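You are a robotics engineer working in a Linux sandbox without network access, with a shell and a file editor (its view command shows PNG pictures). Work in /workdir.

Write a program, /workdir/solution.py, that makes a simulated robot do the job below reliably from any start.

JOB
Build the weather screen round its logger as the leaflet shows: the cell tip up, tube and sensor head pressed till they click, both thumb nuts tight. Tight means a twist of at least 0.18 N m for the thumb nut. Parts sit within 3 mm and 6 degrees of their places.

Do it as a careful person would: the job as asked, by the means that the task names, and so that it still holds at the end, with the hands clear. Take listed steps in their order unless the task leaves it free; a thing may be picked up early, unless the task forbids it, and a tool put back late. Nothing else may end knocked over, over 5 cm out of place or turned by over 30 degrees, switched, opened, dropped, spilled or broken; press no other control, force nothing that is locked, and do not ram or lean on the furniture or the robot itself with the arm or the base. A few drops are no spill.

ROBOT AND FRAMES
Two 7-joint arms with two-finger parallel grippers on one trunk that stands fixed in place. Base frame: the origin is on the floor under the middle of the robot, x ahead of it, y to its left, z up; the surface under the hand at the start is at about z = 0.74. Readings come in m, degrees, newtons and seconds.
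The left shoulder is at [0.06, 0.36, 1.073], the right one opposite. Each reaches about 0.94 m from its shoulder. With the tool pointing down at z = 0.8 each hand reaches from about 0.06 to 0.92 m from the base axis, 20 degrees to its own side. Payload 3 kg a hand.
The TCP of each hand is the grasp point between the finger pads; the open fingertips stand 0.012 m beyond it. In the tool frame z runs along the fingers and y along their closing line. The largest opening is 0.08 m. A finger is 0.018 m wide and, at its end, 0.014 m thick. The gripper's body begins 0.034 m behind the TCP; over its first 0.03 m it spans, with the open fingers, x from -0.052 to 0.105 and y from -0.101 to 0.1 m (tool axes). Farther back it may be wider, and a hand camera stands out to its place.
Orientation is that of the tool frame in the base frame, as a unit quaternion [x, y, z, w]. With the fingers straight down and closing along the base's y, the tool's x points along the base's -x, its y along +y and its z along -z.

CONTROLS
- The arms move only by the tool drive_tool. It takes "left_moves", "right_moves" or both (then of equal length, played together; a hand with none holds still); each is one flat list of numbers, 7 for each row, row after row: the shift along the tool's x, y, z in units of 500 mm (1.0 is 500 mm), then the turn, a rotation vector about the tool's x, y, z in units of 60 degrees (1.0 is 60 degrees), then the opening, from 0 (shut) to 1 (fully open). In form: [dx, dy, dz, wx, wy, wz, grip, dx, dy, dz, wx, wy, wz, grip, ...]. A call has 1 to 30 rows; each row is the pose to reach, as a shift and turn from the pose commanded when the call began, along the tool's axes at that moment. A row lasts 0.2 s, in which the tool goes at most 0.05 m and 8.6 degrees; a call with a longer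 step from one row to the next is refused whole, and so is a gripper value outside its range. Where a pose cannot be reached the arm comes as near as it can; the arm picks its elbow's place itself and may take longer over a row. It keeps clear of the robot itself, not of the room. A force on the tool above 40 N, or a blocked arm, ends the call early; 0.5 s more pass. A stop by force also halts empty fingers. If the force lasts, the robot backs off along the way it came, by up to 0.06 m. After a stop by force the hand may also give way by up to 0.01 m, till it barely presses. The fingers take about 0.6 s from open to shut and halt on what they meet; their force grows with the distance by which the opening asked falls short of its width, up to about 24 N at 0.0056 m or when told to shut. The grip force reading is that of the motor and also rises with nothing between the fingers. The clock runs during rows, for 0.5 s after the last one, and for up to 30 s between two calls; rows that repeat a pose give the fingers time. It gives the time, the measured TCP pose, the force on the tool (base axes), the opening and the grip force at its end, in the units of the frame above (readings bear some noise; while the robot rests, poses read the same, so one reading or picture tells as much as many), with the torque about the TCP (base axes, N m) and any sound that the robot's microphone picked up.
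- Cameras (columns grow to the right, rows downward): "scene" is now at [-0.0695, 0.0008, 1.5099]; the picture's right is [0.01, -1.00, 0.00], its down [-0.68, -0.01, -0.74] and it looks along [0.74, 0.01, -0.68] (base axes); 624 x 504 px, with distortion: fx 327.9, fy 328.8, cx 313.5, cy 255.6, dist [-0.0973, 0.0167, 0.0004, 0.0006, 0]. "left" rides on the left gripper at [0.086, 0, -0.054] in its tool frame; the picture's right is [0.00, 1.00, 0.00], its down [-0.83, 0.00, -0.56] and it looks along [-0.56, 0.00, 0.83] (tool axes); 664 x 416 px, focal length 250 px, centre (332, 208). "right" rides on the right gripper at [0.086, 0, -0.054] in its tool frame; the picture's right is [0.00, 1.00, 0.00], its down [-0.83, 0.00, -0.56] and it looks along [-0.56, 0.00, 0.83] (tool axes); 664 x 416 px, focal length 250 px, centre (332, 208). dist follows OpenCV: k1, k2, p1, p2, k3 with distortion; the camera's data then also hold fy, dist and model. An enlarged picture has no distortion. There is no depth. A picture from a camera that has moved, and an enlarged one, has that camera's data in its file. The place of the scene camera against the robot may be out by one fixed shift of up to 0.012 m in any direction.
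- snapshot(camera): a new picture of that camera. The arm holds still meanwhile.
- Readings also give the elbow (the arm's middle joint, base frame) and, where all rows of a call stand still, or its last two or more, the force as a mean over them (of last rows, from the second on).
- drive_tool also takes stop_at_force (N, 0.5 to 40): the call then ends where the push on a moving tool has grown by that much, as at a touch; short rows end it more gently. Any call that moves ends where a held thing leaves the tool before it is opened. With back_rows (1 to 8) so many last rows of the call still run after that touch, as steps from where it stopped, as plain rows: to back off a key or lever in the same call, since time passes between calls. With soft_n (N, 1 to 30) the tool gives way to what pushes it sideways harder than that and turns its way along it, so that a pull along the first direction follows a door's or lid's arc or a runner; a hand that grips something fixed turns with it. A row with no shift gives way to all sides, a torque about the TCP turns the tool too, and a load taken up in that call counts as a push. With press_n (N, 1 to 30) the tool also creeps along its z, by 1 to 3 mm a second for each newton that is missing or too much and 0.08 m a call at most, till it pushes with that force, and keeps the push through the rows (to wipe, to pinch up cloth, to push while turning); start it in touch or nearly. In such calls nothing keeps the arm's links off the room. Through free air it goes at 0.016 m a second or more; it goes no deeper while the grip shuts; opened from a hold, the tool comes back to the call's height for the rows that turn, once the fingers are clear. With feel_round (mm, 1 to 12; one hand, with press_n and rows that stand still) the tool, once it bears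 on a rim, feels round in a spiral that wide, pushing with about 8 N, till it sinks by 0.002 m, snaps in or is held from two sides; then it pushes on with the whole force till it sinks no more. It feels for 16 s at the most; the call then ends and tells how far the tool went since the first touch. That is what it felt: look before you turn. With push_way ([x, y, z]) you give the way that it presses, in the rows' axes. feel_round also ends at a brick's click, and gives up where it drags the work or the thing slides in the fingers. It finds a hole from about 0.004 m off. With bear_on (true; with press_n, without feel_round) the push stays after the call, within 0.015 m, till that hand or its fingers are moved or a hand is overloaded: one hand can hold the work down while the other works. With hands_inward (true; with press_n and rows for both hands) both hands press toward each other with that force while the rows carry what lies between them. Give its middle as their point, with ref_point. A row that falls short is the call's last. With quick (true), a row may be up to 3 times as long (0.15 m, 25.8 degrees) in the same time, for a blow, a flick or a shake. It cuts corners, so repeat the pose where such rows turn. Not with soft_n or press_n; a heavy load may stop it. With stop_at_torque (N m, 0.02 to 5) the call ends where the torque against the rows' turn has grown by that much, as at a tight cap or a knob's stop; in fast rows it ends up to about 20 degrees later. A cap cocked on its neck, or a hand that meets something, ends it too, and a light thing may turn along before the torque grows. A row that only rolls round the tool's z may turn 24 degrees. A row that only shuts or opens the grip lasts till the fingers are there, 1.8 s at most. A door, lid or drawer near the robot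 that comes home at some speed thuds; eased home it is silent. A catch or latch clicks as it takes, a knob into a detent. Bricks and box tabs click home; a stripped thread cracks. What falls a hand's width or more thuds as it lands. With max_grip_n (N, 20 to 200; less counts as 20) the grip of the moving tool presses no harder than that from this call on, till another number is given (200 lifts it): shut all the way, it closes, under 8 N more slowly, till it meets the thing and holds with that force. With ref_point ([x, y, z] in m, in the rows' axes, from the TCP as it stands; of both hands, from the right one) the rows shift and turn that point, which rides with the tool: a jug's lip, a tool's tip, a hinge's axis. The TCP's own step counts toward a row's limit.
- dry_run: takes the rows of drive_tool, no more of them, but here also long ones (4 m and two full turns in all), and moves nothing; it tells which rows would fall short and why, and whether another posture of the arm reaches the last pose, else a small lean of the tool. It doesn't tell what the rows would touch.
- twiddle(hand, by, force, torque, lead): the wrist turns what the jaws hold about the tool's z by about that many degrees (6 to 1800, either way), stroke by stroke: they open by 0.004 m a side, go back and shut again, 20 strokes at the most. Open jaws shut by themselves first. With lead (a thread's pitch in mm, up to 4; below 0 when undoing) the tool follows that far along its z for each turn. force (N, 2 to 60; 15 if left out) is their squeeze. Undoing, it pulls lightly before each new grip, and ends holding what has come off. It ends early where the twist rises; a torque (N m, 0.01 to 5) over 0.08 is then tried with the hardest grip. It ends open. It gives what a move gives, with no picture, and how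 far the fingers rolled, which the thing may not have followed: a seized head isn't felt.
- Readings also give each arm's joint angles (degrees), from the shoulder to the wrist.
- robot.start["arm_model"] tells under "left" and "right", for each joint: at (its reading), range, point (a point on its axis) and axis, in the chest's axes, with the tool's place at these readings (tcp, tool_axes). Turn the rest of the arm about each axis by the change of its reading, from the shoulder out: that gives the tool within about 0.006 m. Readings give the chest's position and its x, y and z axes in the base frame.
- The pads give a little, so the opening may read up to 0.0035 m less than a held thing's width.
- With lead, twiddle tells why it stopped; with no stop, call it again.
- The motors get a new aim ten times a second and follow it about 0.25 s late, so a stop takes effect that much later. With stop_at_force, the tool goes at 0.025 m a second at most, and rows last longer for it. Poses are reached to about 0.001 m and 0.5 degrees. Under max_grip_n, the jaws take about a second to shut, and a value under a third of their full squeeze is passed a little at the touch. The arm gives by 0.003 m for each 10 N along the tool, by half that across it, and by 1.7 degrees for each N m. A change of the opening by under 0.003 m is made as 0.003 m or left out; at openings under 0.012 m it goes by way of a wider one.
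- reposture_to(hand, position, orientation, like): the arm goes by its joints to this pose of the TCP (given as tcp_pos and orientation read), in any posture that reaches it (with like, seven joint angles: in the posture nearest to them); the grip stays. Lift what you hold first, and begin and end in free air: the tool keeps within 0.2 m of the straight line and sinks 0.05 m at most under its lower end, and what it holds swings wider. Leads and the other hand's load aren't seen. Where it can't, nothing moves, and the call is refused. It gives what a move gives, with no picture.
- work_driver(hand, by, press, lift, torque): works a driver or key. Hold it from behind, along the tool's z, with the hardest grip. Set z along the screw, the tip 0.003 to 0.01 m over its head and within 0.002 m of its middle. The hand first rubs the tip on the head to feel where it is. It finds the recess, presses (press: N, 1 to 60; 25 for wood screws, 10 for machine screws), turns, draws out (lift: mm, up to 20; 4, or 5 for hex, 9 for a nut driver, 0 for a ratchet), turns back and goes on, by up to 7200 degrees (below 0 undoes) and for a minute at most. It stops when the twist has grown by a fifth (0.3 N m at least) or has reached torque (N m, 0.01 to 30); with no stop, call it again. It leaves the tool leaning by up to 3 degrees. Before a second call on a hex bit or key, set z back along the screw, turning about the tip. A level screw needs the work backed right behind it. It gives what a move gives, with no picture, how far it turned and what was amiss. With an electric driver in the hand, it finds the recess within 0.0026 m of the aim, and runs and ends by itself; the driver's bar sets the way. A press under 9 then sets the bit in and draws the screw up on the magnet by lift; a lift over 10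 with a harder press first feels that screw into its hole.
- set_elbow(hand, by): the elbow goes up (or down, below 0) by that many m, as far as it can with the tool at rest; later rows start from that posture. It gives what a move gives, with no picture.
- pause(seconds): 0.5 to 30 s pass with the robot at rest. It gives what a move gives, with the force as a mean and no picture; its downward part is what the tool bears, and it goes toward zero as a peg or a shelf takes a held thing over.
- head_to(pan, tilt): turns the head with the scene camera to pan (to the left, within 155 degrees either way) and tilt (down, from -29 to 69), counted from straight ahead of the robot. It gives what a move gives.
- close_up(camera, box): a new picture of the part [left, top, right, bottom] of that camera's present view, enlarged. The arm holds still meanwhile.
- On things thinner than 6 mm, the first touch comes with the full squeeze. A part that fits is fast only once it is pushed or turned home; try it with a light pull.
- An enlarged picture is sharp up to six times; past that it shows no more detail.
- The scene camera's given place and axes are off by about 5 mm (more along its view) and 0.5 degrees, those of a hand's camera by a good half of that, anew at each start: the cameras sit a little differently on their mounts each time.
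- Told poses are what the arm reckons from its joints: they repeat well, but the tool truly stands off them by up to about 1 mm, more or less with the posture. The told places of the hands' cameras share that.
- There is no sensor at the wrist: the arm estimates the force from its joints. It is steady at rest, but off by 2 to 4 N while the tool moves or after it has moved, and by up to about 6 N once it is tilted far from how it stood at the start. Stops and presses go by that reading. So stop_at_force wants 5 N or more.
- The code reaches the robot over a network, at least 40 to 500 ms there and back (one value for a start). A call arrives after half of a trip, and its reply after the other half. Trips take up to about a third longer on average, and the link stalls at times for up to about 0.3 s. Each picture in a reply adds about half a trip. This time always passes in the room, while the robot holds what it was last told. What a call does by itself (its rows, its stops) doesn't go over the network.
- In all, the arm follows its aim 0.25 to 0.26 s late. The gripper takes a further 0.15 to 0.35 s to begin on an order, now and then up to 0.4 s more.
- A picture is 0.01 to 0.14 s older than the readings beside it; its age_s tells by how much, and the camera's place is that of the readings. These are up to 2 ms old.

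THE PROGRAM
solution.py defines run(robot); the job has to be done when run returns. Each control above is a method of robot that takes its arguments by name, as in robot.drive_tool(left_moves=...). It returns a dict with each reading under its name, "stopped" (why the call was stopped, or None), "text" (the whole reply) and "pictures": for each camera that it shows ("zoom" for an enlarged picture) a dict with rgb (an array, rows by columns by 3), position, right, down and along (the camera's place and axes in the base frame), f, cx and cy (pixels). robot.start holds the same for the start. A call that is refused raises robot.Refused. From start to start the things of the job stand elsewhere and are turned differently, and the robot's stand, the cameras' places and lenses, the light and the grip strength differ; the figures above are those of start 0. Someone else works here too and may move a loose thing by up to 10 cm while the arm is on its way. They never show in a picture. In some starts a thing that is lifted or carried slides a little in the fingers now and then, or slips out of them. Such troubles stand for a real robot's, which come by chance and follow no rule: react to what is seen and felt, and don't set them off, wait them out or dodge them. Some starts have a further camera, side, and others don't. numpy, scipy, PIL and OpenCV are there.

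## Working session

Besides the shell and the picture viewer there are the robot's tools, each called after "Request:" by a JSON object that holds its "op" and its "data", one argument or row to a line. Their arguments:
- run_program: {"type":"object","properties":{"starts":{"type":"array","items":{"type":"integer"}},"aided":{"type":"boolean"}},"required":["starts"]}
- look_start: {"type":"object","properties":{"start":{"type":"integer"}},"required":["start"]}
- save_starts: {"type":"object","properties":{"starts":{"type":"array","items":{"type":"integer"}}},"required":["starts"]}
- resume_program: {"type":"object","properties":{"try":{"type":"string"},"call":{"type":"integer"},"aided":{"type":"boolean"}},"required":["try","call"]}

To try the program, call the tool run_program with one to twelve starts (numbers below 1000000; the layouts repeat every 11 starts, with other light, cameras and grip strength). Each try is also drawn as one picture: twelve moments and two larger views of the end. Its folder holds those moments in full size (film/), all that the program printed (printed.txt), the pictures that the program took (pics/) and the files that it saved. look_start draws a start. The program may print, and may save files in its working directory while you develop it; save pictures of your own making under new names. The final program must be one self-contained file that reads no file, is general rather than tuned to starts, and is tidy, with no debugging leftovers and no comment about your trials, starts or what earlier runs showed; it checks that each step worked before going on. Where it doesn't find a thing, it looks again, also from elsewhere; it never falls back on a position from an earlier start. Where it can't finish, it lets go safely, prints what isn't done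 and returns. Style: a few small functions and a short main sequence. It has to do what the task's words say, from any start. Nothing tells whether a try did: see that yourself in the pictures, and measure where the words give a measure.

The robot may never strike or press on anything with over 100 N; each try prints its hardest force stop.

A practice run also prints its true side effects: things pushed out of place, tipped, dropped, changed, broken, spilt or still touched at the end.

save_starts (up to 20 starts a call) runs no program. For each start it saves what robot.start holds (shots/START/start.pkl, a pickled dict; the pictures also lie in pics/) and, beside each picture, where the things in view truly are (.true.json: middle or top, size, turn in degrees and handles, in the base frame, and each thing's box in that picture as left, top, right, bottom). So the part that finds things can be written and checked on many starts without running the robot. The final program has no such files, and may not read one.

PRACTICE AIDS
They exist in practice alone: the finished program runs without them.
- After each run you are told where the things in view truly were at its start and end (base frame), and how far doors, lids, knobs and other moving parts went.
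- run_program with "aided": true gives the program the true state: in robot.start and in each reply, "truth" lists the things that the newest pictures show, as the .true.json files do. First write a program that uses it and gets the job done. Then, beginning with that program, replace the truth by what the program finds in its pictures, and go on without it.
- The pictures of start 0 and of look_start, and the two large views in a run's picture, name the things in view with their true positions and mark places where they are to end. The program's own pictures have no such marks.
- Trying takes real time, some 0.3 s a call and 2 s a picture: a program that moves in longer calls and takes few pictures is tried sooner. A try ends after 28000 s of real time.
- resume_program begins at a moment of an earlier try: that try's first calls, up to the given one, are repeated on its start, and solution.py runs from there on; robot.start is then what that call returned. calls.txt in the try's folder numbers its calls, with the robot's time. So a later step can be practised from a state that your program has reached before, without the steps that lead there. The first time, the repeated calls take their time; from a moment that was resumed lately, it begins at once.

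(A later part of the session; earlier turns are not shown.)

View /workdir/m1.png

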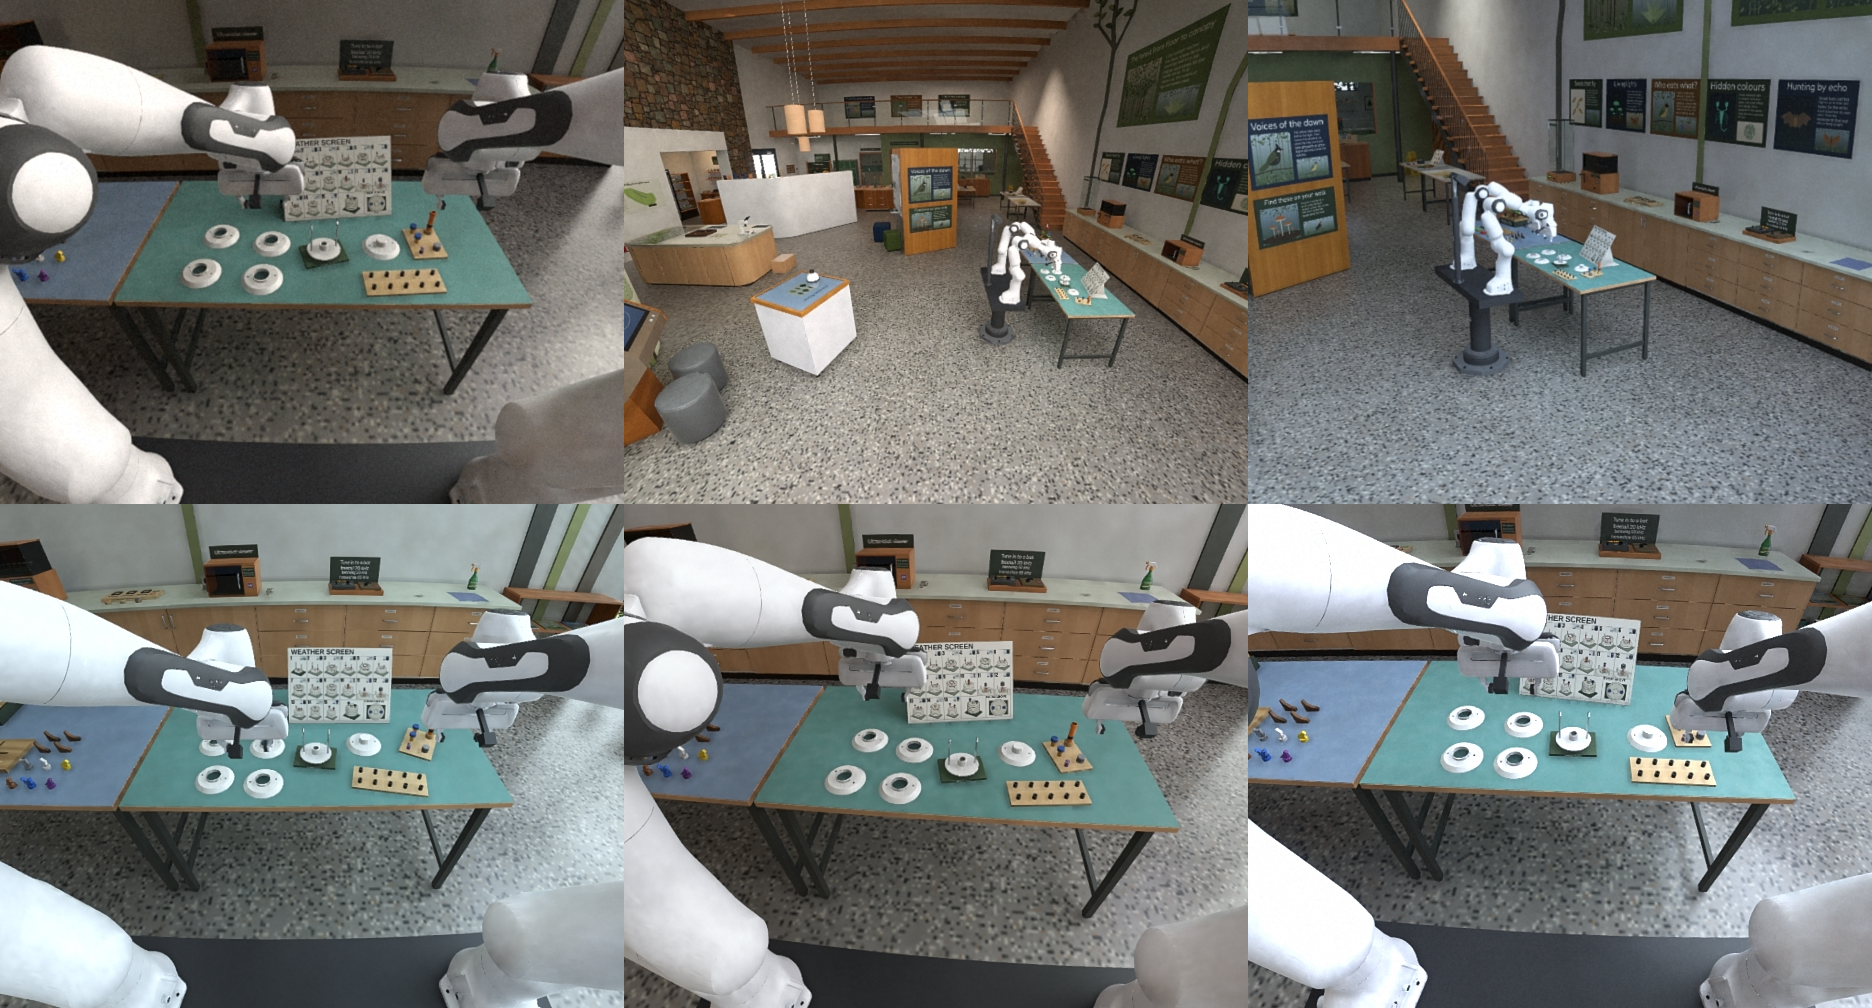

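View /workdir/m2.png

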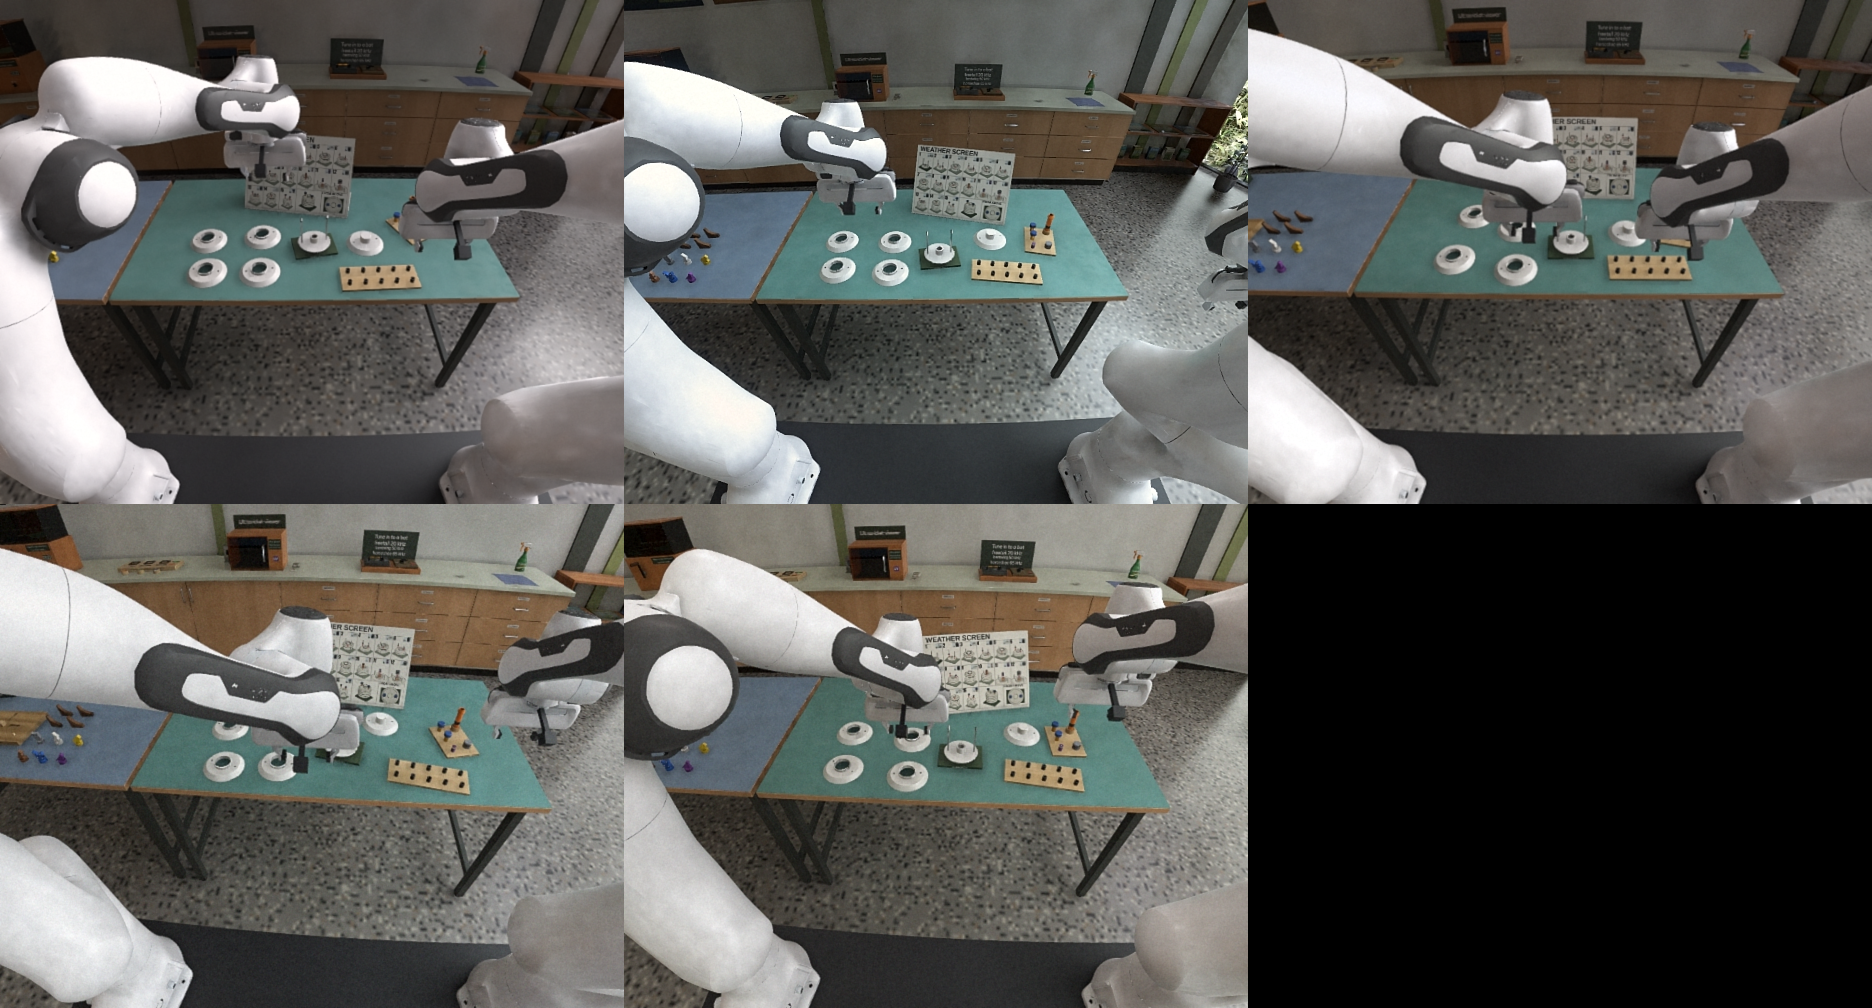

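```bash
cd /workdir; python3 -c "
import pickle,json,glob,numpy as np
np.set_printoptions(precision=3,suppress=True,linewidth=200)
for i in range(11):
    s=pickle.load(open(f'shots/{i}/start.pkl','rb'))
    print('---',i,s['left_tcp_pos'],s['right_tcp_pos'],s['left_orientation'],s['right_orientation'],s['chest position'],s.get('head pan, tilt'))
    for c,p in s['pictures'].items(): print('  ',c,p['rgb'].shape,p['position'],p['along'],p['f'],p['cx'],p['cy'],p.get('dist'),p.get('model'))
    th={}
    for f in glob.glob(f'shots/{i}/pics/*.true.json'):
        for t in json.load(open(f))['things']: th[(t['name'],tuple(t['centre']))]=t
    n=0
    for k,t in sorted(th.items()):
        if t['name']=='spacer':
            n+=1
            if n not in(1,10): continue
        print('     ',t['name'],t['centre'],t['size'],t['yaw'],t['foot_top_z'])
"
```

```text
--- 0 [0.6196, 0.1335, 1.0464] [0.5584, -0.331, 1.0893] [0.0, 1.0, 0.0, 0.0] [0.0, 1.0, 0.0, 0.0] [0.0002, 0.0, 1.0731] [0.5, 42.6]
   scene (504, 624, 3) [-0.07   0.001  1.51 ] [ 0.736  0.006 -0.677] 327.9 313.5 255.6 [-0.097  0.017  0.     0.001  0.   ] radial
   right (416, 664, 3) [ 0.473 -0.331  1.143] [ 0.562  0.001 -0.827] 249.9 332.0 208.0 None None
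   left (416, 664, 3) [0.534 0.133 1.1  ] [ 0.563  0.    -0.826] 249.9 332.0 208.0 None None
      louvre ring [0.648, 0.175, 0.752] [0.129, 0.129, 0.024] -85.0 [0.74, 0.763]
      louvre ring [0.671, 0.38, 0.752] [0.129, 0.129, 0.024] -109.0 [0.74, 0.763]
      louvre ring [0.82, 0.162, 0.752] [0.129, 0.129, 0.024] -72.0 [0.74, 0.763]
      louvre ring [0.86, 0.354, 0.752] [0.129, 0.129, 0.024] -105.0 [0.74, 0.763]
      screen base [0.764, -0.023, 0.808] [0.15, 0.112, 0.136] -74.0 [0.74, 0.876]
      screen roof [0.806, -0.226, 0.759] [0.129, 0.129, 0.038] -79.0 [0.74, 0.778]
      spacer [0.603, -0.176, 0.757] [0.013, 0.013, 0.016] -87.0 [0.749, 0.765]
      spacer [0.665, -0.372, 0.757] [0.013, 0.013, 0.016] -87.0 [0.749, 0.765]
--- 1 [0.5822, 0.1259, 0.9949] [0.5004, -0.2616, 1.053] [0.001, 1.0, 0.0, 0.0] [0.001, 1.0, 0.0, 0.0] [0.0001, 0.0, 1.073] None
   scene (504, 624, 3) [-0.72  -2.898  2.291] [-0.023  0.931 -0.364] 268.0 313.5 255.6 [-0.097  0.017  0.     0.001  0.   ] radial
   right (416, 664, 3) [ 0.415 -0.262  1.107] [ 0.562 -0.001 -0.827] 249.9 332.0 208.0 None None
   left (416, 664, 3) [0.496 0.126 1.048] [ 0.562 -0.002 -0.827] 249.9 332.0 208.0 None None
   side (384, 504, 3) [-3.52  -3.551  2.233] [ 0.748  0.618 -0.241] 527.5 252.0 192.0 None None
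      louvre ring [0.659, 0.363, 0.752] [0.129, 0.129, 0.024] -94.0 [0.74, 0.763]
      louvre ring [0.675, 0.17, 0.752] [0.129, 0.129, 0.024] -82.0 [0.74, 0.763]
      louvre ring [0.826, 0.351, 0.752] [0.129, 0.129, 0.024] -78.0 [0.74, 0.763]
      louvre ring [0.866, 0.173, 0.752] [0.129, 0.129, 0.024] -73.0 [0.74, 0.763]
      screen base [0.779, -0.007, 0.808] [0.15, 0.112, 0.136] -94.0 [0.74, 0.876]
      screen roof [0.807, -0.199, 0.759] [0.129, 0.129, 0.038] -79.0 [0.74, 0.778]
      spacer [0.618, -0.334, 0.757] [0.013, 0.013, 0.016] -94.0 [0.749, 0.765]
      spacer [0.683, -0.138, 0.757] [0.013, 0.013, 0.016] -94.0 [0.749, 0.765]
--- 2 [0.6228, 0.2001, 1.0002] [0.4648, -0.3214, 1.0776] [0.0, 1.0, 0.0, -0.001] [0.001, 1.0, 0.0, 0.0] [0.0, -0.0, 1.073] None
   scene (504, 624, 3) [-1.747 -4.363  2.255] [ 0.481  0.835 -0.267] 612.2 313.5 255.6 [-0.097  0.017  0.     0.001  0.   ] radial
   right (416, 664, 3) [ 0.379 -0.321  1.132] [ 0.563 -0.002 -0.827] 249.9 332.0 208.0 None None
   left (416, 664, 3) [0.537 0.2   1.054] [ 0.562 -0.001 -0.827] 249.9 332.0 208.0 None None
   side (384, 504, 3) [1.901 0.469 2.062] [-0.682 -0.264 -0.682] 527.5 252.0 192.0 None None
      louvre ring [0.665, 0.161, 0.752] [0.129, 0.129, 0.024] -89.0 [0.74, 0.763]
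      louvre ring [0.677, 0.346, 0.752] [0.129, 0.129, 0.024] -97.0 [0.74, 0.763]
      louvre ring [0.854, 0.384, 0.752] [0.129, 0.129, 0.024] -101.0 [0.74, 0.763]
      louvre ring [0.896, 0.171, 0.752] [0.129, 0.129, 0.024] -69.0 [0.74, 0.763]
      screen base [0.745, -0.024, 0.808] [0.15, 0.112, 0.136] -98.0 [0.74, 0.876]
      screen roof [0.85, -0.205, 0.759] [0.129, 0.129, 0.038] -106.0 [0.74, 0.778]
      spacer [0.603, -0.189, 0.757] [0.013, 0.013, 0.016] -89.0 [0.749, 0.765]
      spacer [0.657, -0.388, 0.757] [0.013, 0.013, 0.016] -89.0 [0.749, 0.765]
--- 3 [0.5002, 0.151, 1.0291] [0.4892, -0.3481, 1.0646] [0.0, 1.0, 0.0, 0.0] [0.0, 1.0, 0.0, 0.0] [0.0, 0.0, 1.073] [-0.5, 43.1]
   scene (504, 624, 3) [-0.07  -0.001  1.509] [ 0.73  -0.006 -0.683] 306.9 313.5 255.6 [-0.097  0.017  0.     0.001  0.   ] radial
   right (416, 664, 3) [ 0.404 -0.348  1.119] [ 0.564 -0.001 -0.826] 249.9 332.0 208.0 None None
   left (416, 664, 3) [0.414 0.15  1.082] [ 0.565 -0.    -0.825] 249.9 332.0 208.0 None None
      louvre ring [0.649, 0.16, 0.752] [0.129, 0.129, 0.024] -82.0 [0.74, 0.763]
      louvre ring [0.669, 0.332, 0.752] [0.129, 0.129, 0.024] -102.0 [0.74, 0.763]
      louvre ring [0.839, 0.166, 0.752] [0.129, 0.129, 0.024] -78.0 [0.74, 0.763]
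      louvre ring [0.856, 0.367, 0.752] [0.129, 0.129, 0.024] -94.0 [0.74, 0.763]
      screen base [0.77, -0.018, 0.808] [0.15, 0.112, 0.136] -96.0 [0.74, 0.876]
      screen roof [0.848, -0.204, 0.759] [0.129, 0.129, 0.038] -90.0 [0.74, 0.778]
      spacer [0.607, -0.36, 0.757] [0.013, 0.013, 0.016] -100.0 [0.749, 0.765]
      spacer [0.693, -0.172, 0.757] [0.013, 0.013, 0.016] -100.0 [0.749, 0.765]
--- 4 [0.6219, 0.1855, 1.0896] [0.5626, -0.3682, 1.0669] [0.001, 1.0, 0.0, 0.0] [0.001, 1.0, 0.0, 0.0] [-0.0001, -0.0002, 1.073] [4.9, 42.1]
   scene (504, 624, 3) [-0.069  0.008  1.511] [ 0.74   0.063 -0.67 ] 333.9 313.5 255.6 [-0.097  0.017  0.     0.001  0.   ] radial
   right (416, 664, 3) [ 0.477 -0.368  1.121] [ 0.562 -0.001 -0.827] 249.9 332.0 208.0 None None
   left (416, 664, 3) [0.536 0.185 1.143] [ 0.563 -0.001 -0.827] 249.9 332.0 208.0 None None
      louvre ring [0.648, 0.179, 0.752] [0.129, 0.129, 0.024] -88.0 [0.74, 0.763]
      louvre ring [0.669, 0.364, 0.752] [0.129, 0.129, 0.024] -122.0 [0.74, 0.763]
      louvre ring [0.835, 0.158, 0.752] [0.129, 0.129, 0.024] -89.0 [0.74, 0.763]
      louvre ring [0.878, 0.33, 0.752] [0.129, 0.129, 0.024] -103.0 [0.74, 0.763]
      screen base [0.744, -0.013, 0.808] [0.15, 0.112, 0.136] -79.0 [0.74, 0.876]
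      screen roof [0.846, -0.205, 0.759] [0.129, 0.129, 0.038] -105.0 [0.74, 0.778]
      spacer [0.625, -0.188, 0.757] [0.013, 0.013, 0.016] -85.0 [0.749, 0.765]
      spacer [0.693, -0.383, 0.757] [0.013, 0.013, 0.016] -85.0 [0.749, 0.765]
--- 5 [0.5418, 0.1298, 1.0908] [0.5047, -0.3119, 0.9999] [0.0, 1.0, 0.0, 0.0] [-0.001, 1.0, 0.0, 0.0] [0.0001, 0.0001, 1.0731] [2.4, 45.7]
   scene (504, 624, 3) [-0.072  0.004  1.505] [ 0.698  0.029 -0.716] 344.8 313.5 255.6 [-0.097  0.017  0.     0.001  0.   ] radial
   right (416, 664, 3) [ 0.419 -0.312  1.054] [ 0.562 -0.001 -0.827] 249.9 332.0 208.0 None None
   left (416, 664, 3) [0.456 0.13  1.144] [ 0.562 -0.001 -0.827] 249.9 332.0 208.0 None None
      louvre ring [0.658, 0.168, 0.752] [0.129, 0.129, 0.024] -76.0 [0.74, 0.763]
      louvre ring [0.673, 0.34, 0.752] [0.129, 0.129, 0.024] -93.0 [0.74, 0.763]
      louvre ring [0.84, 0.164, 0.752] [0.129, 0.129, 0.024] -75.0 [0.74, 0.763]
      louvre ring [0.868, 0.375, 0.752] [0.129, 0.129, 0.024] -79.0 [0.74, 0.763]
      screen base [0.746, -0.008, 0.808] [0.15, 0.112, 0.136] -89.0 [0.74, 0.876]
      screen roof [0.791, -0.255, 0.759] [0.129, 0.129, 0.038] -90.0 [0.74, 0.778]
      spacer [0.613, -0.409, 0.757] [0.013, 0.013, 0.016] -91.0 [0.749, 0.765]
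      spacer [0.667, -0.21, 0.757] [0.013, 0.013, 0.016] -91.0 [0.749, 0.765]
--- 6 [0.6824, 0.1049, 1.0857] [0.4626, -0.2964, 1.0327] [0.001, 1.0, -0.001, 0.001] [0.0, 1.0, 0.0, 0.0] [-0.0001, 0.0002, 1.073] [-0.9, 43.0]
   scene (504, 624, 3) [-0.07  -0.001  1.509] [ 0.732 -0.011 -0.682] 324.9 313.5 255.6 [-0.097  0.017  0.     0.001  0.   ] radial
   right (416, 664, 3) [ 0.377 -0.296  1.087] [ 0.563  0.001 -0.827] 249.9 332.0 208.0 None None
   left (416, 664, 3) [0.597 0.105 1.139] [ 0.564 -0.    -0.826] 249.9 332.0 208.0 None None
      louvre ring [0.666, 0.337, 0.752] [0.129, 0.129, 0.024] -98.0 [0.74, 0.763]
      louvre ring [0.667, 0.161, 0.752] [0.129, 0.129, 0.024] -81.0 [0.74, 0.763]
      louvre ring [0.826, 0.366, 0.752] [0.129, 0.129, 0.024] -83.0 [0.74, 0.763]
      louvre ring [0.845, 0.17, 0.752] [0.129, 0.129, 0.024] -70.0 [0.74, 0.763]
      screen base [0.788, -0.02, 0.808] [0.15, 0.112, 0.136] -79.0 [0.74, 0.876]
      screen roof [0.808, -0.203, 0.759] [0.129, 0.129, 0.038] -77.0 [0.74, 0.778]
      spacer [0.607, -0.129, 0.757] [0.013, 0.013, 0.016] -88.0 [0.749, 0.765]
      spacer [0.665, -0.327, 0.757] [0.013, 0.013, 0.016] -88.0 [0.749, 0.765]
--- 7 [0.6072, 0.2086, 1.0559] [0.3179, -0.6916, 0.9859] [0.001, 1.0, 0.0, -0.001] [0.001, 1.0, 0.0, 0.001] [0.0, -0.0001, 1.0729] [-0.8, 42.7]
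   scene (504, 624, 3) [-0.07  -0.001  1.51 ] [ 0.734 -0.011 -0.679] 291.6 313.5 255.6 [-0.097  0.017  0.     0.001  0.   ] radial
   right (416, 664, 3) [ 0.232 -0.692  1.04 ] [ 0.565 -0.002 -0.825] 249.9 332.0 208.0 None None
   left (416, 664, 3) [0.522 0.208 1.109] [ 0.561 -0.001 -0.828] 249.9 332.0 208.0 None None
      louvre ring [0.675, 0.17, 0.752] [0.129, 0.129, 0.024] -82.0 [0.74, 0.763]
      louvre ring [0.688, 0.368, 0.752] [0.129, 0.129, 0.024] -90.0 [0.74, 0.763]
      louvre ring [0.845, 0.17, 0.752] [0.129, 0.129, 0.024] -70.0 [0.74, 0.763]
      louvre ring [0.851, 0.389, 0.752] [0.129, 0.129, 0.024] -76.0 [0.74, 0.763]
      screen base [0.746, -0.01, 0.808] [0.15, 0.112, 0.136] -84.0 [0.74, 0.876]
      screen roof [0.859, -0.219, 0.759] [0.129, 0.129, 0.038] -81.0 [0.74, 0.778]
      spacer [0.633, -0.348, 0.757] [0.013, 0.013, 0.016] -97.0 [0.749, 0.765]
      spacer [0.706, -0.155, 0.757] [0.013, 0.013, 0.016] -97.0 [0.749, 0.765]
--- 8 [0.4818, 0.0584, 1.035] [0.4862, -0.2607, 0.9853] [0.0, 1.0, 0.0, 0.0] [0.0, 1.0, 0.0, -0.001] [0.0002, 0.0, 1.0729] [0.5, 43.7]
   scene (504, 624, 3) [-0.07   0.001  1.508] [ 0.724  0.007 -0.69 ] 338.4 313.5 255.6 [-0.097  0.017  0.     0.001  0.   ] radial
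   right (416, 664, 3) [ 0.401 -0.261  1.04 ] [ 0.561  0.001 -0.828] 249.9 332.0 208.0 None None
   left (416, 664, 3) [0.396 0.058 1.089] [ 0.562  0.001 -0.827] 249.9 332.0 208.0 None None
      louvre ring [0.645, 0.143, 0.752] [0.129, 0.129, 0.024] -78.0 [0.74, 0.763]
      louvre ring [0.689, 0.347, 0.752] [0.129, 0.129, 0.024] -91.0 [0.74, 0.763]
      louvre ring [0.839, 0.16, 0.752] [0.129, 0.129, 0.024] -90.0 [0.74, 0.763]
      louvre ring [0.912, 0.32, 0.752] [0.129, 0.129, 0.024] -80.0 [0.74, 0.763]
      screen base [0.743, -0.029, 0.808] [0.15, 0.112, 0.136] -89.0 [0.74, 0.876]
      screen roof [0.818, -0.226, 0.759] [0.129, 0.129, 0.038] -60.0 [0.74, 0.778]
      spacer [0.625, -0.369, 0.757] [0.013, 0.013, 0.016] -91.0 [0.749, 0.765]
      spacer [0.677, -0.17, 0.757] [0.013, 0.013, 0.016] -91.0 [0.749, 0.765]
--- 9 [0.4066, 0.057, 1.0477] [0.5328, -0.4238, 1.026] [0.0, 1.0, 0.0, 0.0] [0.001, 1.0, 0.0, -0.001] [0.0, 0.0, 1.0729] [3.9, 44.0]
   scene (504, 624, 3) [-0.071  0.006  1.508] [ 0.717  0.049 -0.695] 330.6 313.5 255.6 [-0.097  0.017  0.     0.001  0.   ] radial
   right (416, 664, 3) [ 0.447 -0.424  1.081] [ 0.563 -0.    -0.827] 249.9 332.0 208.0 None None
   left (416, 664, 3) [0.321 0.057 1.101] [ 0.563 -0.    -0.827] 249.9 332.0 208.0 None None
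      louvre ring [0.656, 0.35, 0.752] [0.129, 0.129, 0.024] -105.0 [0.74, 0.763]
      louvre ring [0.671, 0.172, 0.752] [0.129, 0.129, 0.024] -92.0 [0.74, 0.763]
      louvre ring [0.839, 0.171, 0.752] [0.129, 0.129, 0.024] -69.0 [0.74, 0.763]
      louvre ring [0.85, 0.378, 0.752] [0.129, 0.129, 0.024] -101.0 [0.74, 0.763]
      screen base [0.754, -0.026, 0.808] [0.15, 0.112, 0.136] -102.0 [0.74, 0.876]
      screen roof [0.913, -0.172, 0.759] [0.129, 0.129, 0.038] -89.0 [0.74, 0.778]
      spacer [0.613, -0.398, 0.757] [0.013, 0.013, 0.016] -100.0 [0.749, 0.765]
      spacer [0.695, -0.209, 0.757] [0.013, 0.013, 0.016] -100.0 [0.749, 0.765]
--- 10 [0.5745, 0.1237, 0.9919] [0.5559, -0.3113, 1.07] [0.0, 1.0, 0.0, 0.0] [0.0, 1.0, 0.0, 0.0] [-0.0, -0.0, 1.0729] [2.8, 43.4]
   scene (504, 624, 3) [-0.07   0.004  1.509] [ 0.725  0.035 -0.687] 323.4 313.5 255.6 [-0.097  0.017  0.     0.001  0.   ] radial
   right (416, 664, 3) [ 0.47  -0.312  1.124] [ 0.562 -0.002 -0.827] 249.9 332.0 208.0 None None
   left (416, 664, 3) [0.489 0.123 1.046] [ 0.562 -0.002 -0.827] 249.9 332.0 208.0 None None
      louvre ring [0.647, 0.152, 0.752] [0.129, 0.129, 0.024] -85.0 [0.74, 0.763]
      louvre ring [0.668, 0.37, 0.752] [0.129, 0.129, 0.024] -120.0 [0.74, 0.763]
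      louvre ring [0.828, 0.157, 0.752] [0.129, 0.129, 0.024] -74.0 [0.74, 0.763]
      louvre ring [0.855, 0.377, 0.752] [0.129, 0.129, 0.024] -91.0 [0.74, 0.763]
      screen base [0.742, -0.019, 0.808] [0.15, 0.112, 0.136] -92.0 [0.74, 0.876]
      screen roof [0.881, -0.247, 0.759] [0.129, 0.129, 0.038] -100.0 [0.74, 0.778]
      spacer [0.63, -0.383, 0.757] [0.013, 0.013, 0.016] -98.0 [0.749, 0.765]
      spacer [0.707, -0.192, 0.757] [0.013, 0.013, 0.016] -98.0 [0.749, 0.765]
```

```bash
mkdir -p /workdir/dev && cd /workdir && cat > dev/lib0.py <<'EOF'
import pickle
import numpy as np, cv2
from scipy.spatial.transform import Rotation as Rot
np.set_printoptions(precision=4, suppress=True, linewidth=200)
DOWN = Rot.from_quat([0, 1, 0, 0])
def down(yaw=0.0, pitch=0.0):
    return Rot.from_euler('z', yaw, degrees=True) * Rot.from_euler('y', -pitch, degrees=True) * DOWN
class Arm:
    def __init__(s, robot, side):
        s.r, s.side = robot, side
        s.last = robot.start
        s.p = np.array(robot.start[side + '_tcp_pos']); s.R = Rot.from_quat(robot.start[side + '_orientation'])
        s.g = min(1.0, robot.start[side + '_grip_width'] / 0.0799)
    def rows(s, p, R, g, step=0.045, turn=8.0):
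        d = s.R.inv().apply(p - s.p); w = (s.R.inv() * R).as_rotvec(degrees=True)
        n = int(max(1, np.ceil(np.linalg.norm(d) / step), np.ceil(np.linalg.norm(w) / turn)))
        return [list(d * k / n / 0.5) + list(w * k / n / 60) + [g] for k in range(1, n + 1)]
    def go(s, p=None, R=None, g=None, step=0.045, hold=0, **kw):
        p = s.p if p is None else np.array(p, float); R = s.R if R is None else R; g = s.g if g is None else g
        rows = s.rows(p, R, g, step)
        rows += [rows[-1]] * hold
        o = s.r.drive_tool(**{s.side + '_moves': [float(v) for r in rows for v in r]}, **kw)
        s.last = o; s.g = g
        mp, mR = np.array(o[s.side + '_tcp_pos']), Rot.from_quat(o[s.side + '_orientation'])
        if o['stopped']: s.p, s.R = mp, mR
        else: s.p, s.R = p, R
        print(s.side, 't', o['t'], 'cmd', p, 'err', (mp - p) * 1000, (mR * R.inv()).as_rotvec(degrees=True), 'F', o[s.side + '_ft_force'], 'w', o[s.side + '_grip_width'], o['stopped'])
        return o
    def snap(s):
        return s.r.snapshot(camera=s.side)
    def zoom(s, box):
        return s.r.close_up(camera=s.side, box=[int(b) for b in box])
def proj(pic, P):
    d = np.asarray(P, float) - pic['position']
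    z = d @ pic['along']
    return np.stack([pic['cx'] + pic['f'] * (d @ pic['right']) / z, pic['cy'] + pic['f'] * (d @ pic['down']) / z], -1)
def save(name, o):
    pickle.dump(o, open(name + '.pkl', 'wb'))
    for c, p in o.get('pictures', {}).items():
        cv2.imwrite(f'{name}_{c}.png', p['rgb'][..., ::-1])
EOF
cat > dev/e1.py <<'EOF'
def run(robot):
    L, R = Arm(robot, 'left'), Arm(robot, 'right')
    o = L.go([0.55, 0.35, 1.05], down())
    print(o['text']); print(o.keys(), o['pictures'].keys())
    o = robot.close_up(camera='scene', box=[275, 128, 400, 228]); save('leaf_scene', o); print(o['text']); print({k:(v if k!='rgb' else v.shape) for k,v in o['pictures']['zoom'].items()})
    R.go([0.85, -0.08, 1.02], down(0, 25))
    o = R.snap(); save('leaf', o)
    R.go([0.80, -0.33, 0.92], down(0, 0))
    o = R.snap(); save('tray', o)
    print(o.get('truth'))
EOF
cat dev/lib0.py dev/e1.py > solution.py
```

```text
(no output)
```

Request:
{"op": "run_program", "data": {
  "starts": [0],
  "aided": true
}}

```text
start 0: the program ran to its end; ended at 9 s after 6 calls; force stops 0; side effects: none; picture: runs/002_start0/film.png
truly, at the start (base frame, m): screen base middle [0.764, -0.023, 0.808], turned -74.0 degrees; louvre ring middle [0.648, 0.175, 0.752], turned -85.0 degrees; louvre ring middle [0.671, 0.38, 0.752], turned -109.0 degrees; louvre ring middle [0.82, 0.162, 0.752], turned -72.0 degrees; louvre ring middle [0.86, 0.354, 0.752], turned -105.0 degrees; screen roof middle [0.806, -0.226, 0.759], turned -79.0 degrees; spacer middle [0.603, -0.176, 0.757], turned -87.0 degrees; spacer middle [0.606, -0.226, 0.757], turned -87.0 degrees; spacer middle [0.61, -0.276, 0.757], turned -87.0 degrees; spacer middle [0.613, -0.326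, 0.757], turned -87.0 degrees; spacer middle [0.616, -0.375, 0.757], turned -87.0 degrees; spacer middle [0.653, -0.173, 0.757], turned -87.0 degrees; spacer middle [0.656, -0.223, 0.757], turned -87.0 degrees; spacer middle [0.659, -0.273, 0.757], turned -87.0 degrees; spacer middle [0.662, -0.323, 0.757], turned -87.0 degrees; spacer middle [0.665, -0.372, 0.757], turned -87.0 degrees
truly, at the end (base frame, m): screen base middle [0.764, -0.023, 0.808], turned -74.0 degrees; louvre ring middle [0.648, 0.175, 0.752], turned -85.0 degrees; louvre ring middle [0.671, 0.38, 0.752], turned -109.0 degrees; louvre ring middle [0.82, 0.162, 0.752], turned -72.0 degrees; louvre ring middle [0.86, 0.354, 0.752], turned -105.0 degrees; screen roof middle [0.806, -0.226, 0.759], turned -79.0 degrees; spacer middle [0.603, -0.176, 0.757], turned -87.0 degrees; spacer middle [0.606, -0.226, 0.757], turned -87.0 degrees; spacer middle [0.61, -0.276, 0.757], turned -87.0 degrees; spacer middle [0.613, -0.326, 0.757], turned -87.0 degrees; spacer middle [0.616, -0.375, 0.757], turned -87.0 degrees; spacer middle [0.653, -0.173, 0.757], turned -87.0 degrees; spacer middle [0.656, -0.223, 0.757], turned -87.0 degrees; spacer middle [0.659, -0.273, 0.757], turned -87.0 degrees; spacer middle [0.662, -0.323, 0.757], turned -87.0 degrees; spacer middle [0.665, -0.372, 0.757], turned -87.0 degrees
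, 624, 3)}
right t 5.3 cmd [ 0.85 -0.08  1.02] err [ 0.4 -1.2  0.3] [ 0.0248 -0.07   -0.1119] F [1.9, -1.1, -3.3] w 0.0799 None
right t 8.4 cmd [ 0.8  -0.33  0.92] err [-0.2  1.3 -0.2] [0.1146 0.     0.    ] F [1.0, -0.6, -0.9] w 0.0799 None
[{'name': 'screen base', 'centre': [0.764, -0.023, 0.808], 'size': [0.15, 0.112, 0.136], 'yaw': -74.0, 'tilt': 0, 'foot_top_z': [0.74, 0.876]}, {'name': 'louvre ring', 'centre': [0.648, 0.175, 0.752], 'size': [0.129, 0.129, 0.024], 'yaw': -85.0, 'tilt': 0, 'foot_top_z': [0.74, 0.763]}, {'name': 'louvre ring', 'centre': [0.671, 0.38, 0.752], 'size': [0.129, 0.129, 0.024], 'yaw': -109.0, 'tilt': 0, 'foot_top_z': [0.74, 0.763]}, {'name': 'louvre ring', 'centre': [0.82, 0.162, 0.752], 'size': [0.129, 0.129, 0.024], 'yaw': -72.0, 'tilt': 0, 'foot_top_z': [0.74, 0.763]}, {'name': 'louvre ring', 'centre': [0.86, 0.354, 0.752], 'size': [0.129, 0.129, 0.024], 'yaw': -105.0, 'tilt': 0, 'foot_top_z': [0.74, 0.763]}, {'name': 'screen roof', 'centre': [0.806, -0.226, 0.759], 'size': [0.129, 0.129, 0.038], 'yaw': -79.0, 'tilt': 0, 'foot_top_z': [0.74, 0.778]}, {'name': 'spacer', 'centre': [0.603, -0.176, 0.757], 'size': [0.013, 0.013, 0.016], 'yaw': -87.0, 'tilt': 0, 'foot_top_z': [0.749, 0.765]}, {'name': 'spacer', 'centre': [0.606, -0.226, 0.757], 'size': [0.013, 0.013, 0.016], 'yaw': -87.0, 'tilt': 0, 'foot_top_z': [0.749, 0.765]}, {'name': 'spacer', 'centre': [0.61, -0.276, 0.757], 'size': [0.013, 0.013, 0.016], 'yaw': -87.0, 'tilt': 0, 'foot_top_z': [0.749, 0.765]}, {'name': 'spacer', 'centre': [0.613, -0.326, 0.757], 'size': [0.013, 0.013, 0.016], 'yaw': -87.0, 'tilt': 0, 'foot_top_z': [0.749, 0.765]}, {'name': 'spacer', 'centre': [0.616, -0.375, 0.757], 'size': [0.013, 0.013, 0.016], 'yaw': -87.0, 'tilt': 0, 'foot_top_z': [0.749, 0.765]}, {'name':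 'spacer', 'centre': [0.653, -0.173, 0.757], 'size': [0.013, 0.013, 0.016], 'yaw': -87.0, 'tilt': 0, 'foot_top_z': [0.749, 0.765]}, {'name': 'spacer', 'centre': [0.656, -0.223, 0.757], 'size': [0.013, 0.013, 0.016], 'yaw': -87.0, 'tilt': 0, 'foot_top_z': [0.749, 0.765]}, {'name': 'spacer', 'centre': [0.659, -0.273, 0.757], 'size': [0.013, 0.013, 0.016], 'yaw': -87.0, 'tilt': 0, 'foot_top_z': [0.749, 0.765]}, {'name': 'spacer', 'centre': [0.662, -0.323, 0.757], 'size': [0.013, 0.013, 0.016], 'yaw': -87.0, 'tilt': 0, 'foot_top_z': [0.749, 0.765]}, {'name': 'spacer', 'centre': [0.665, -0.372, 0.757], 'size': [0.013, 0.013, 0.016], 'yaw': -87.0, 'tilt': 0, 'foot_top_z': [0.749, 0.765]}]
```

```bash
cd /workdir; ls -R runs/002_start0 | head -60; cat runs/002_start0/printed.txt | cut -c1-400 | head -70; cat runs/002_start0/calls.txt | cut -c1-300
```

```text
runs/002_start0:
calls.txt
film
film.png
leaf.pkl
leaf_right.png
leaf_scene.pkl
leaf_scene_zoom.png
pics
printed.txt
solution.py
tray.pkl
tray_right.png

runs/002_start0/film:
00_0s.png
01_0s.png
02_0s.png
03_5s.png
04_5s.png
05_5s.png
06_5s.png
07_5s.png
08_5s.png
09_9s.png
10_9s.png
11_9s.png

runs/002_start0/pics:
000_left.json
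000_left.png
000_right.json
000_right.png
000_scene.json
000_scene.png
002_zoom.json
002_zoom.png
005_right.json
005_right.png
007_right.json
007_right.png
left t 1.8 cmd [0.55 0.35 1.05] err [-0.5  0.1  0.3] [-0.2292 -0.1146 -0.1146] F [0.1, -0.8, 1.8] w 0.0799 None
t: 1.8
left_tcp_pos: [0.5495, 0.3501, 1.0503]
left_orientation: [0.001, 1.0, -0.002, 0.001]
left_ft_force: [0.1, -0.8, 1.8]
left_ft_torque: [0.17, -0.16, -0.13]
left_grip_width: 0.0799
left_grasp_force: 0.1
left_joint angles: [6.3, -8.6, -5.1, 131.7, -0.7, 56.8, 1.6]
left_elbow: [0.094, 0.3641, 1.3981]
right_tcp_pos: [0.5584, -0.3309, 1.0893]
right_orientation: [0.0, 1.0, 0.0, -0.001]
right_ft_force: [0.9, -1.6, -1.0]
right_ft_torque: [0.16, 0.19, -0.05]
right_grip_width: 0.0799
right_grasp_force: 0.1
right_joint angles: [-0.4, -9.0, 3.6, 126.1, 0.6, 62.9, 2.8]
right_elbow: [0.0919, -0.355, 1.3978]
left joints allow a turn about the tool's z of: [210.0, -120.0]
chest position: [0.0002, -0.0002, 1.0731]
chest axes: [[1.0, 0.0001, 0.0], [-0.0001, 1.0, 0.0002], [0.0, -0.0002, 1.0]]
head pan, tilt: [0.5, 42.6]
dict_keys(['stopped', 'text', 't', 'left_tcp_pos', 'left_orientation', 'left_ft_force', 'left_ft_torque', 'left_grip_width', 'left_grasp_force', 'left_joint angles', 'left_elbow', 'right_tcp_pos', 'right_orientation', 'right_ft_force', 'right_ft_torque', 'right_grip_width', 'right_grasp_force', 'right_joint angles', 'right_elbow', "left joints allow a turn about the tool's z of", 'chest position',
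4.89 times; it has an f, cx and cy of its own
{'position': array([-0.0695,  0.001 ,  1.5099]), 'right': array([ 0.0081, -1.    ,  0.0001]), 'down': array([-0.6774, -0.0056, -0.7356]), 'along': array([ 0.7356,  0.0059, -0.6774]), 'f': 1605.0, 'cx': 191.6, 'cy': 637.3, 'age_s': 0.052, 'rgb': (503, 624, 3)}
right t 5.3 cmd [ 0.85 -0.08  1.02] err [ 0.4 -1.2  0.3] [ 0.0248 -0.07   -0.1119] F [1.9, -1.1, -3.3] w 0.0799 None
right t 8.4 cmd [ 0.8  -0.33  0.92] err [-0.2  1.3 -0.2] [0.1146 0.     0.    ] F [1.0, -0.6, -0.9] w 0.0799 None
[{'name': 'screen base', 'centre': [0.764, -0.023, 0.808], 'size': [0.15, 0.112, 0.136], 'yaw': -74.0, 'tilt': 0, 'foot_top_z': [0.74, 0.876]}, {'name': 'louvre ring', 'centre': [0.648, 0.175, 0.752], 'size': [0.129, 0.129, 0.024], 'yaw': -85.0, 'tilt': 0, 'foot_top_z': [0.74, 0.763]}, {'name': 'louvre ring', 'centre': [0.671, 0.38, 0.752], 'size': [0.129, 0.129, 0.024], 'yaw': -109.0, 'tilt': 0, 
1 1.8 s drive_tool
2 2.0 s close_up
3 5.3 s drive_tool
4 5.5 s snapshot
5 8.4 s drive_tool
6 8.6 s snapshot
```

View /workdir/runs/002_start0/leaf_scene_zoom.png

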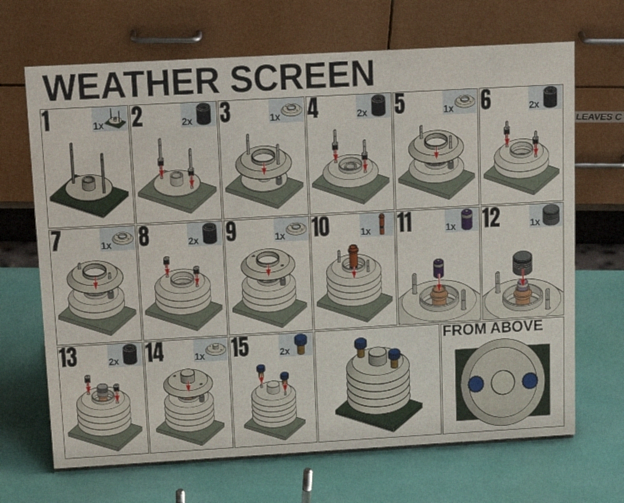

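View /workdir/runs/002_start0/leaf_right.png

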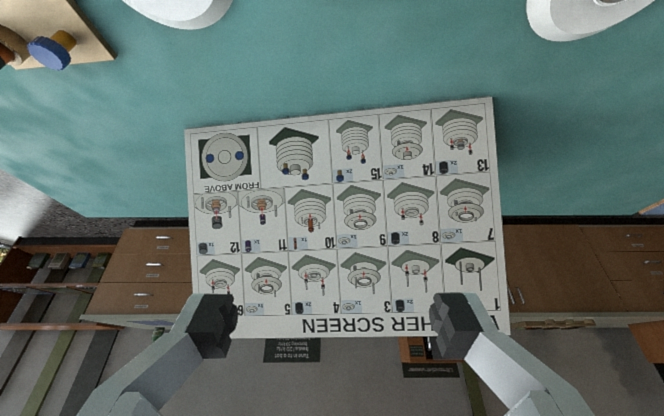

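View /workdir/runs/002_start0/tray_right.png

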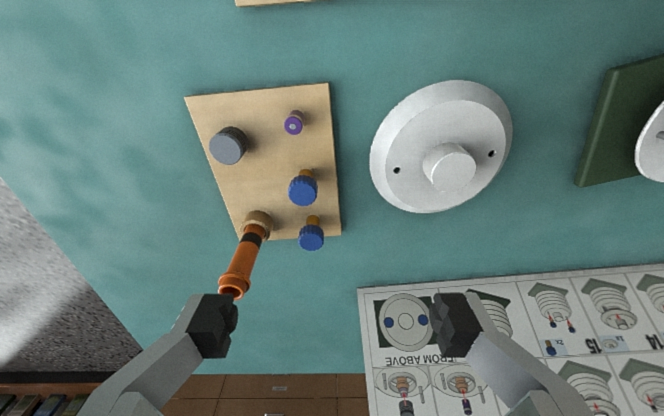

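```bash
cd /workdir && cat > dev/e2.py <<'EOF'
def zoom_at(A, P, name, k=4):
    pic = A.snap()['pictures'][A.side] if A.pic is None else A.pic
    A.pic = pic
    u, v = proj(pic, P)
    w, h = 664 / k / 2, 416 / k / 2
    u = min(max(u, w), 664 - w); v = min(max(v, h), 416 - h)
    o = A.zoom([u - w, v - h, u + w, v + h]); save(name, o)
def run(robot):
    L, R = Arm(robot, 'left'), Arm(robot, 'right')
    L.go([0.55, 0.35, 1.05], down())
    R.go([0.85, -0.08, 1.02], down(0, 25))
    o = R.zoom([185, 120, 355, 260]); save('leafA', o)
    o = R.zoom([330, 95, 505, 260]); save('leafB', o)
    o = R.zoom([190, 180, 345, 250]); save('leafC', o)
    # tray from a low angle and from above
    R.go([0.76, -0.36, 0.93], down(0, 35)); R.pic = None
    save('trayS', R.snap())
    R.go([0.74, -0.36, 0.83], down(0, 35)); R.pic = None
    save('trayT', R.snap())
    for n, P in dict(cell=[0.79, -0.365, 0.765], head=[0.81, -0.415, 0.765], nut=[0.85, -0.36, 0.775], tube=[0.875, -0.41, 0.80]).items():
        zoom_at(R, P, 'side_' + n, 4 if n != 'tube' else 2)
    R.go([0.74, -0.36, 0.93], down(0, 0)); R.pic = None
    R.go([0.86, -0.38, 0.90], down(0, -10)); R.pic = None
    save('trayU', R.snap())
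    for n, P in dict(cell=[0.79, -0.365, 0.765], head=[0.81, -0.415, 0.765], nut=[0.85, -0.36, 0.775], tube=[0.875, -0.41, 0.84]).items():
        zoom_at(R, P, 'top_' + n, 4)
    R.go([0.7, -0.27, 0.95], down(0, 0)); R.pic = None
    R.go([0.63, -0.27, 0.82], down(0, 0)); R.pic = None
    save('sp', R.snap())
    zoom_at(R, [0.61, -0.276, 0.757], 'sp1', 5)
    R.go([0.55, -0.27, 0.80], down(0, 30)); R.pic = None
    save('spS', R.snap())
    zoom_at(R, [0.61, -0.276, 0.757], 'sp2', 5)
    R.go([0.6, -0.2, 0.95], down(0, 0)); R.pic = None
    R.go([0.80, -0.023, 0.93], down(16, 0)); R.pic = None
    save('baseU', R.snap())
    zoom_at(R, [0.764, -0.023, 0.79], 'baseU1', 2.5)
    R.go([0.66, -0.05, 0.93], down(16, 30)); R.pic = None
    R.go([0.66, -0.05, 0.83], down(16, 45)); R.pic = None
    save('baseS', R.snap())
    zoom_at(R, [0.764, -0.023, 0.81], 'baseS1', 1.8)
    R.go([0.6, -0.2, 1.0], down(0, 0)); R.pic = None
    L.go([0.70, 0.175, 0.88], down(5, 0)); L.pic = None
    save('ringU', L.snap())
    zoom_at(L, [0.648, 0.175, 0.752], 'ringU1', 2)
    L.go([0.55, 0.175, 0.79], down(5, 40)); L.pic = None
    save('ringS', L.snap())
    zoom_at(L, [0.648, 0.175, 0.752], 'ringS1', 2.5)
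    L.go([0.55, 0.3, 1.0], down(0, 0))
EOF
cat dev/lib0.py dev/e2.py > solution.py
```

```text
(no output)
```

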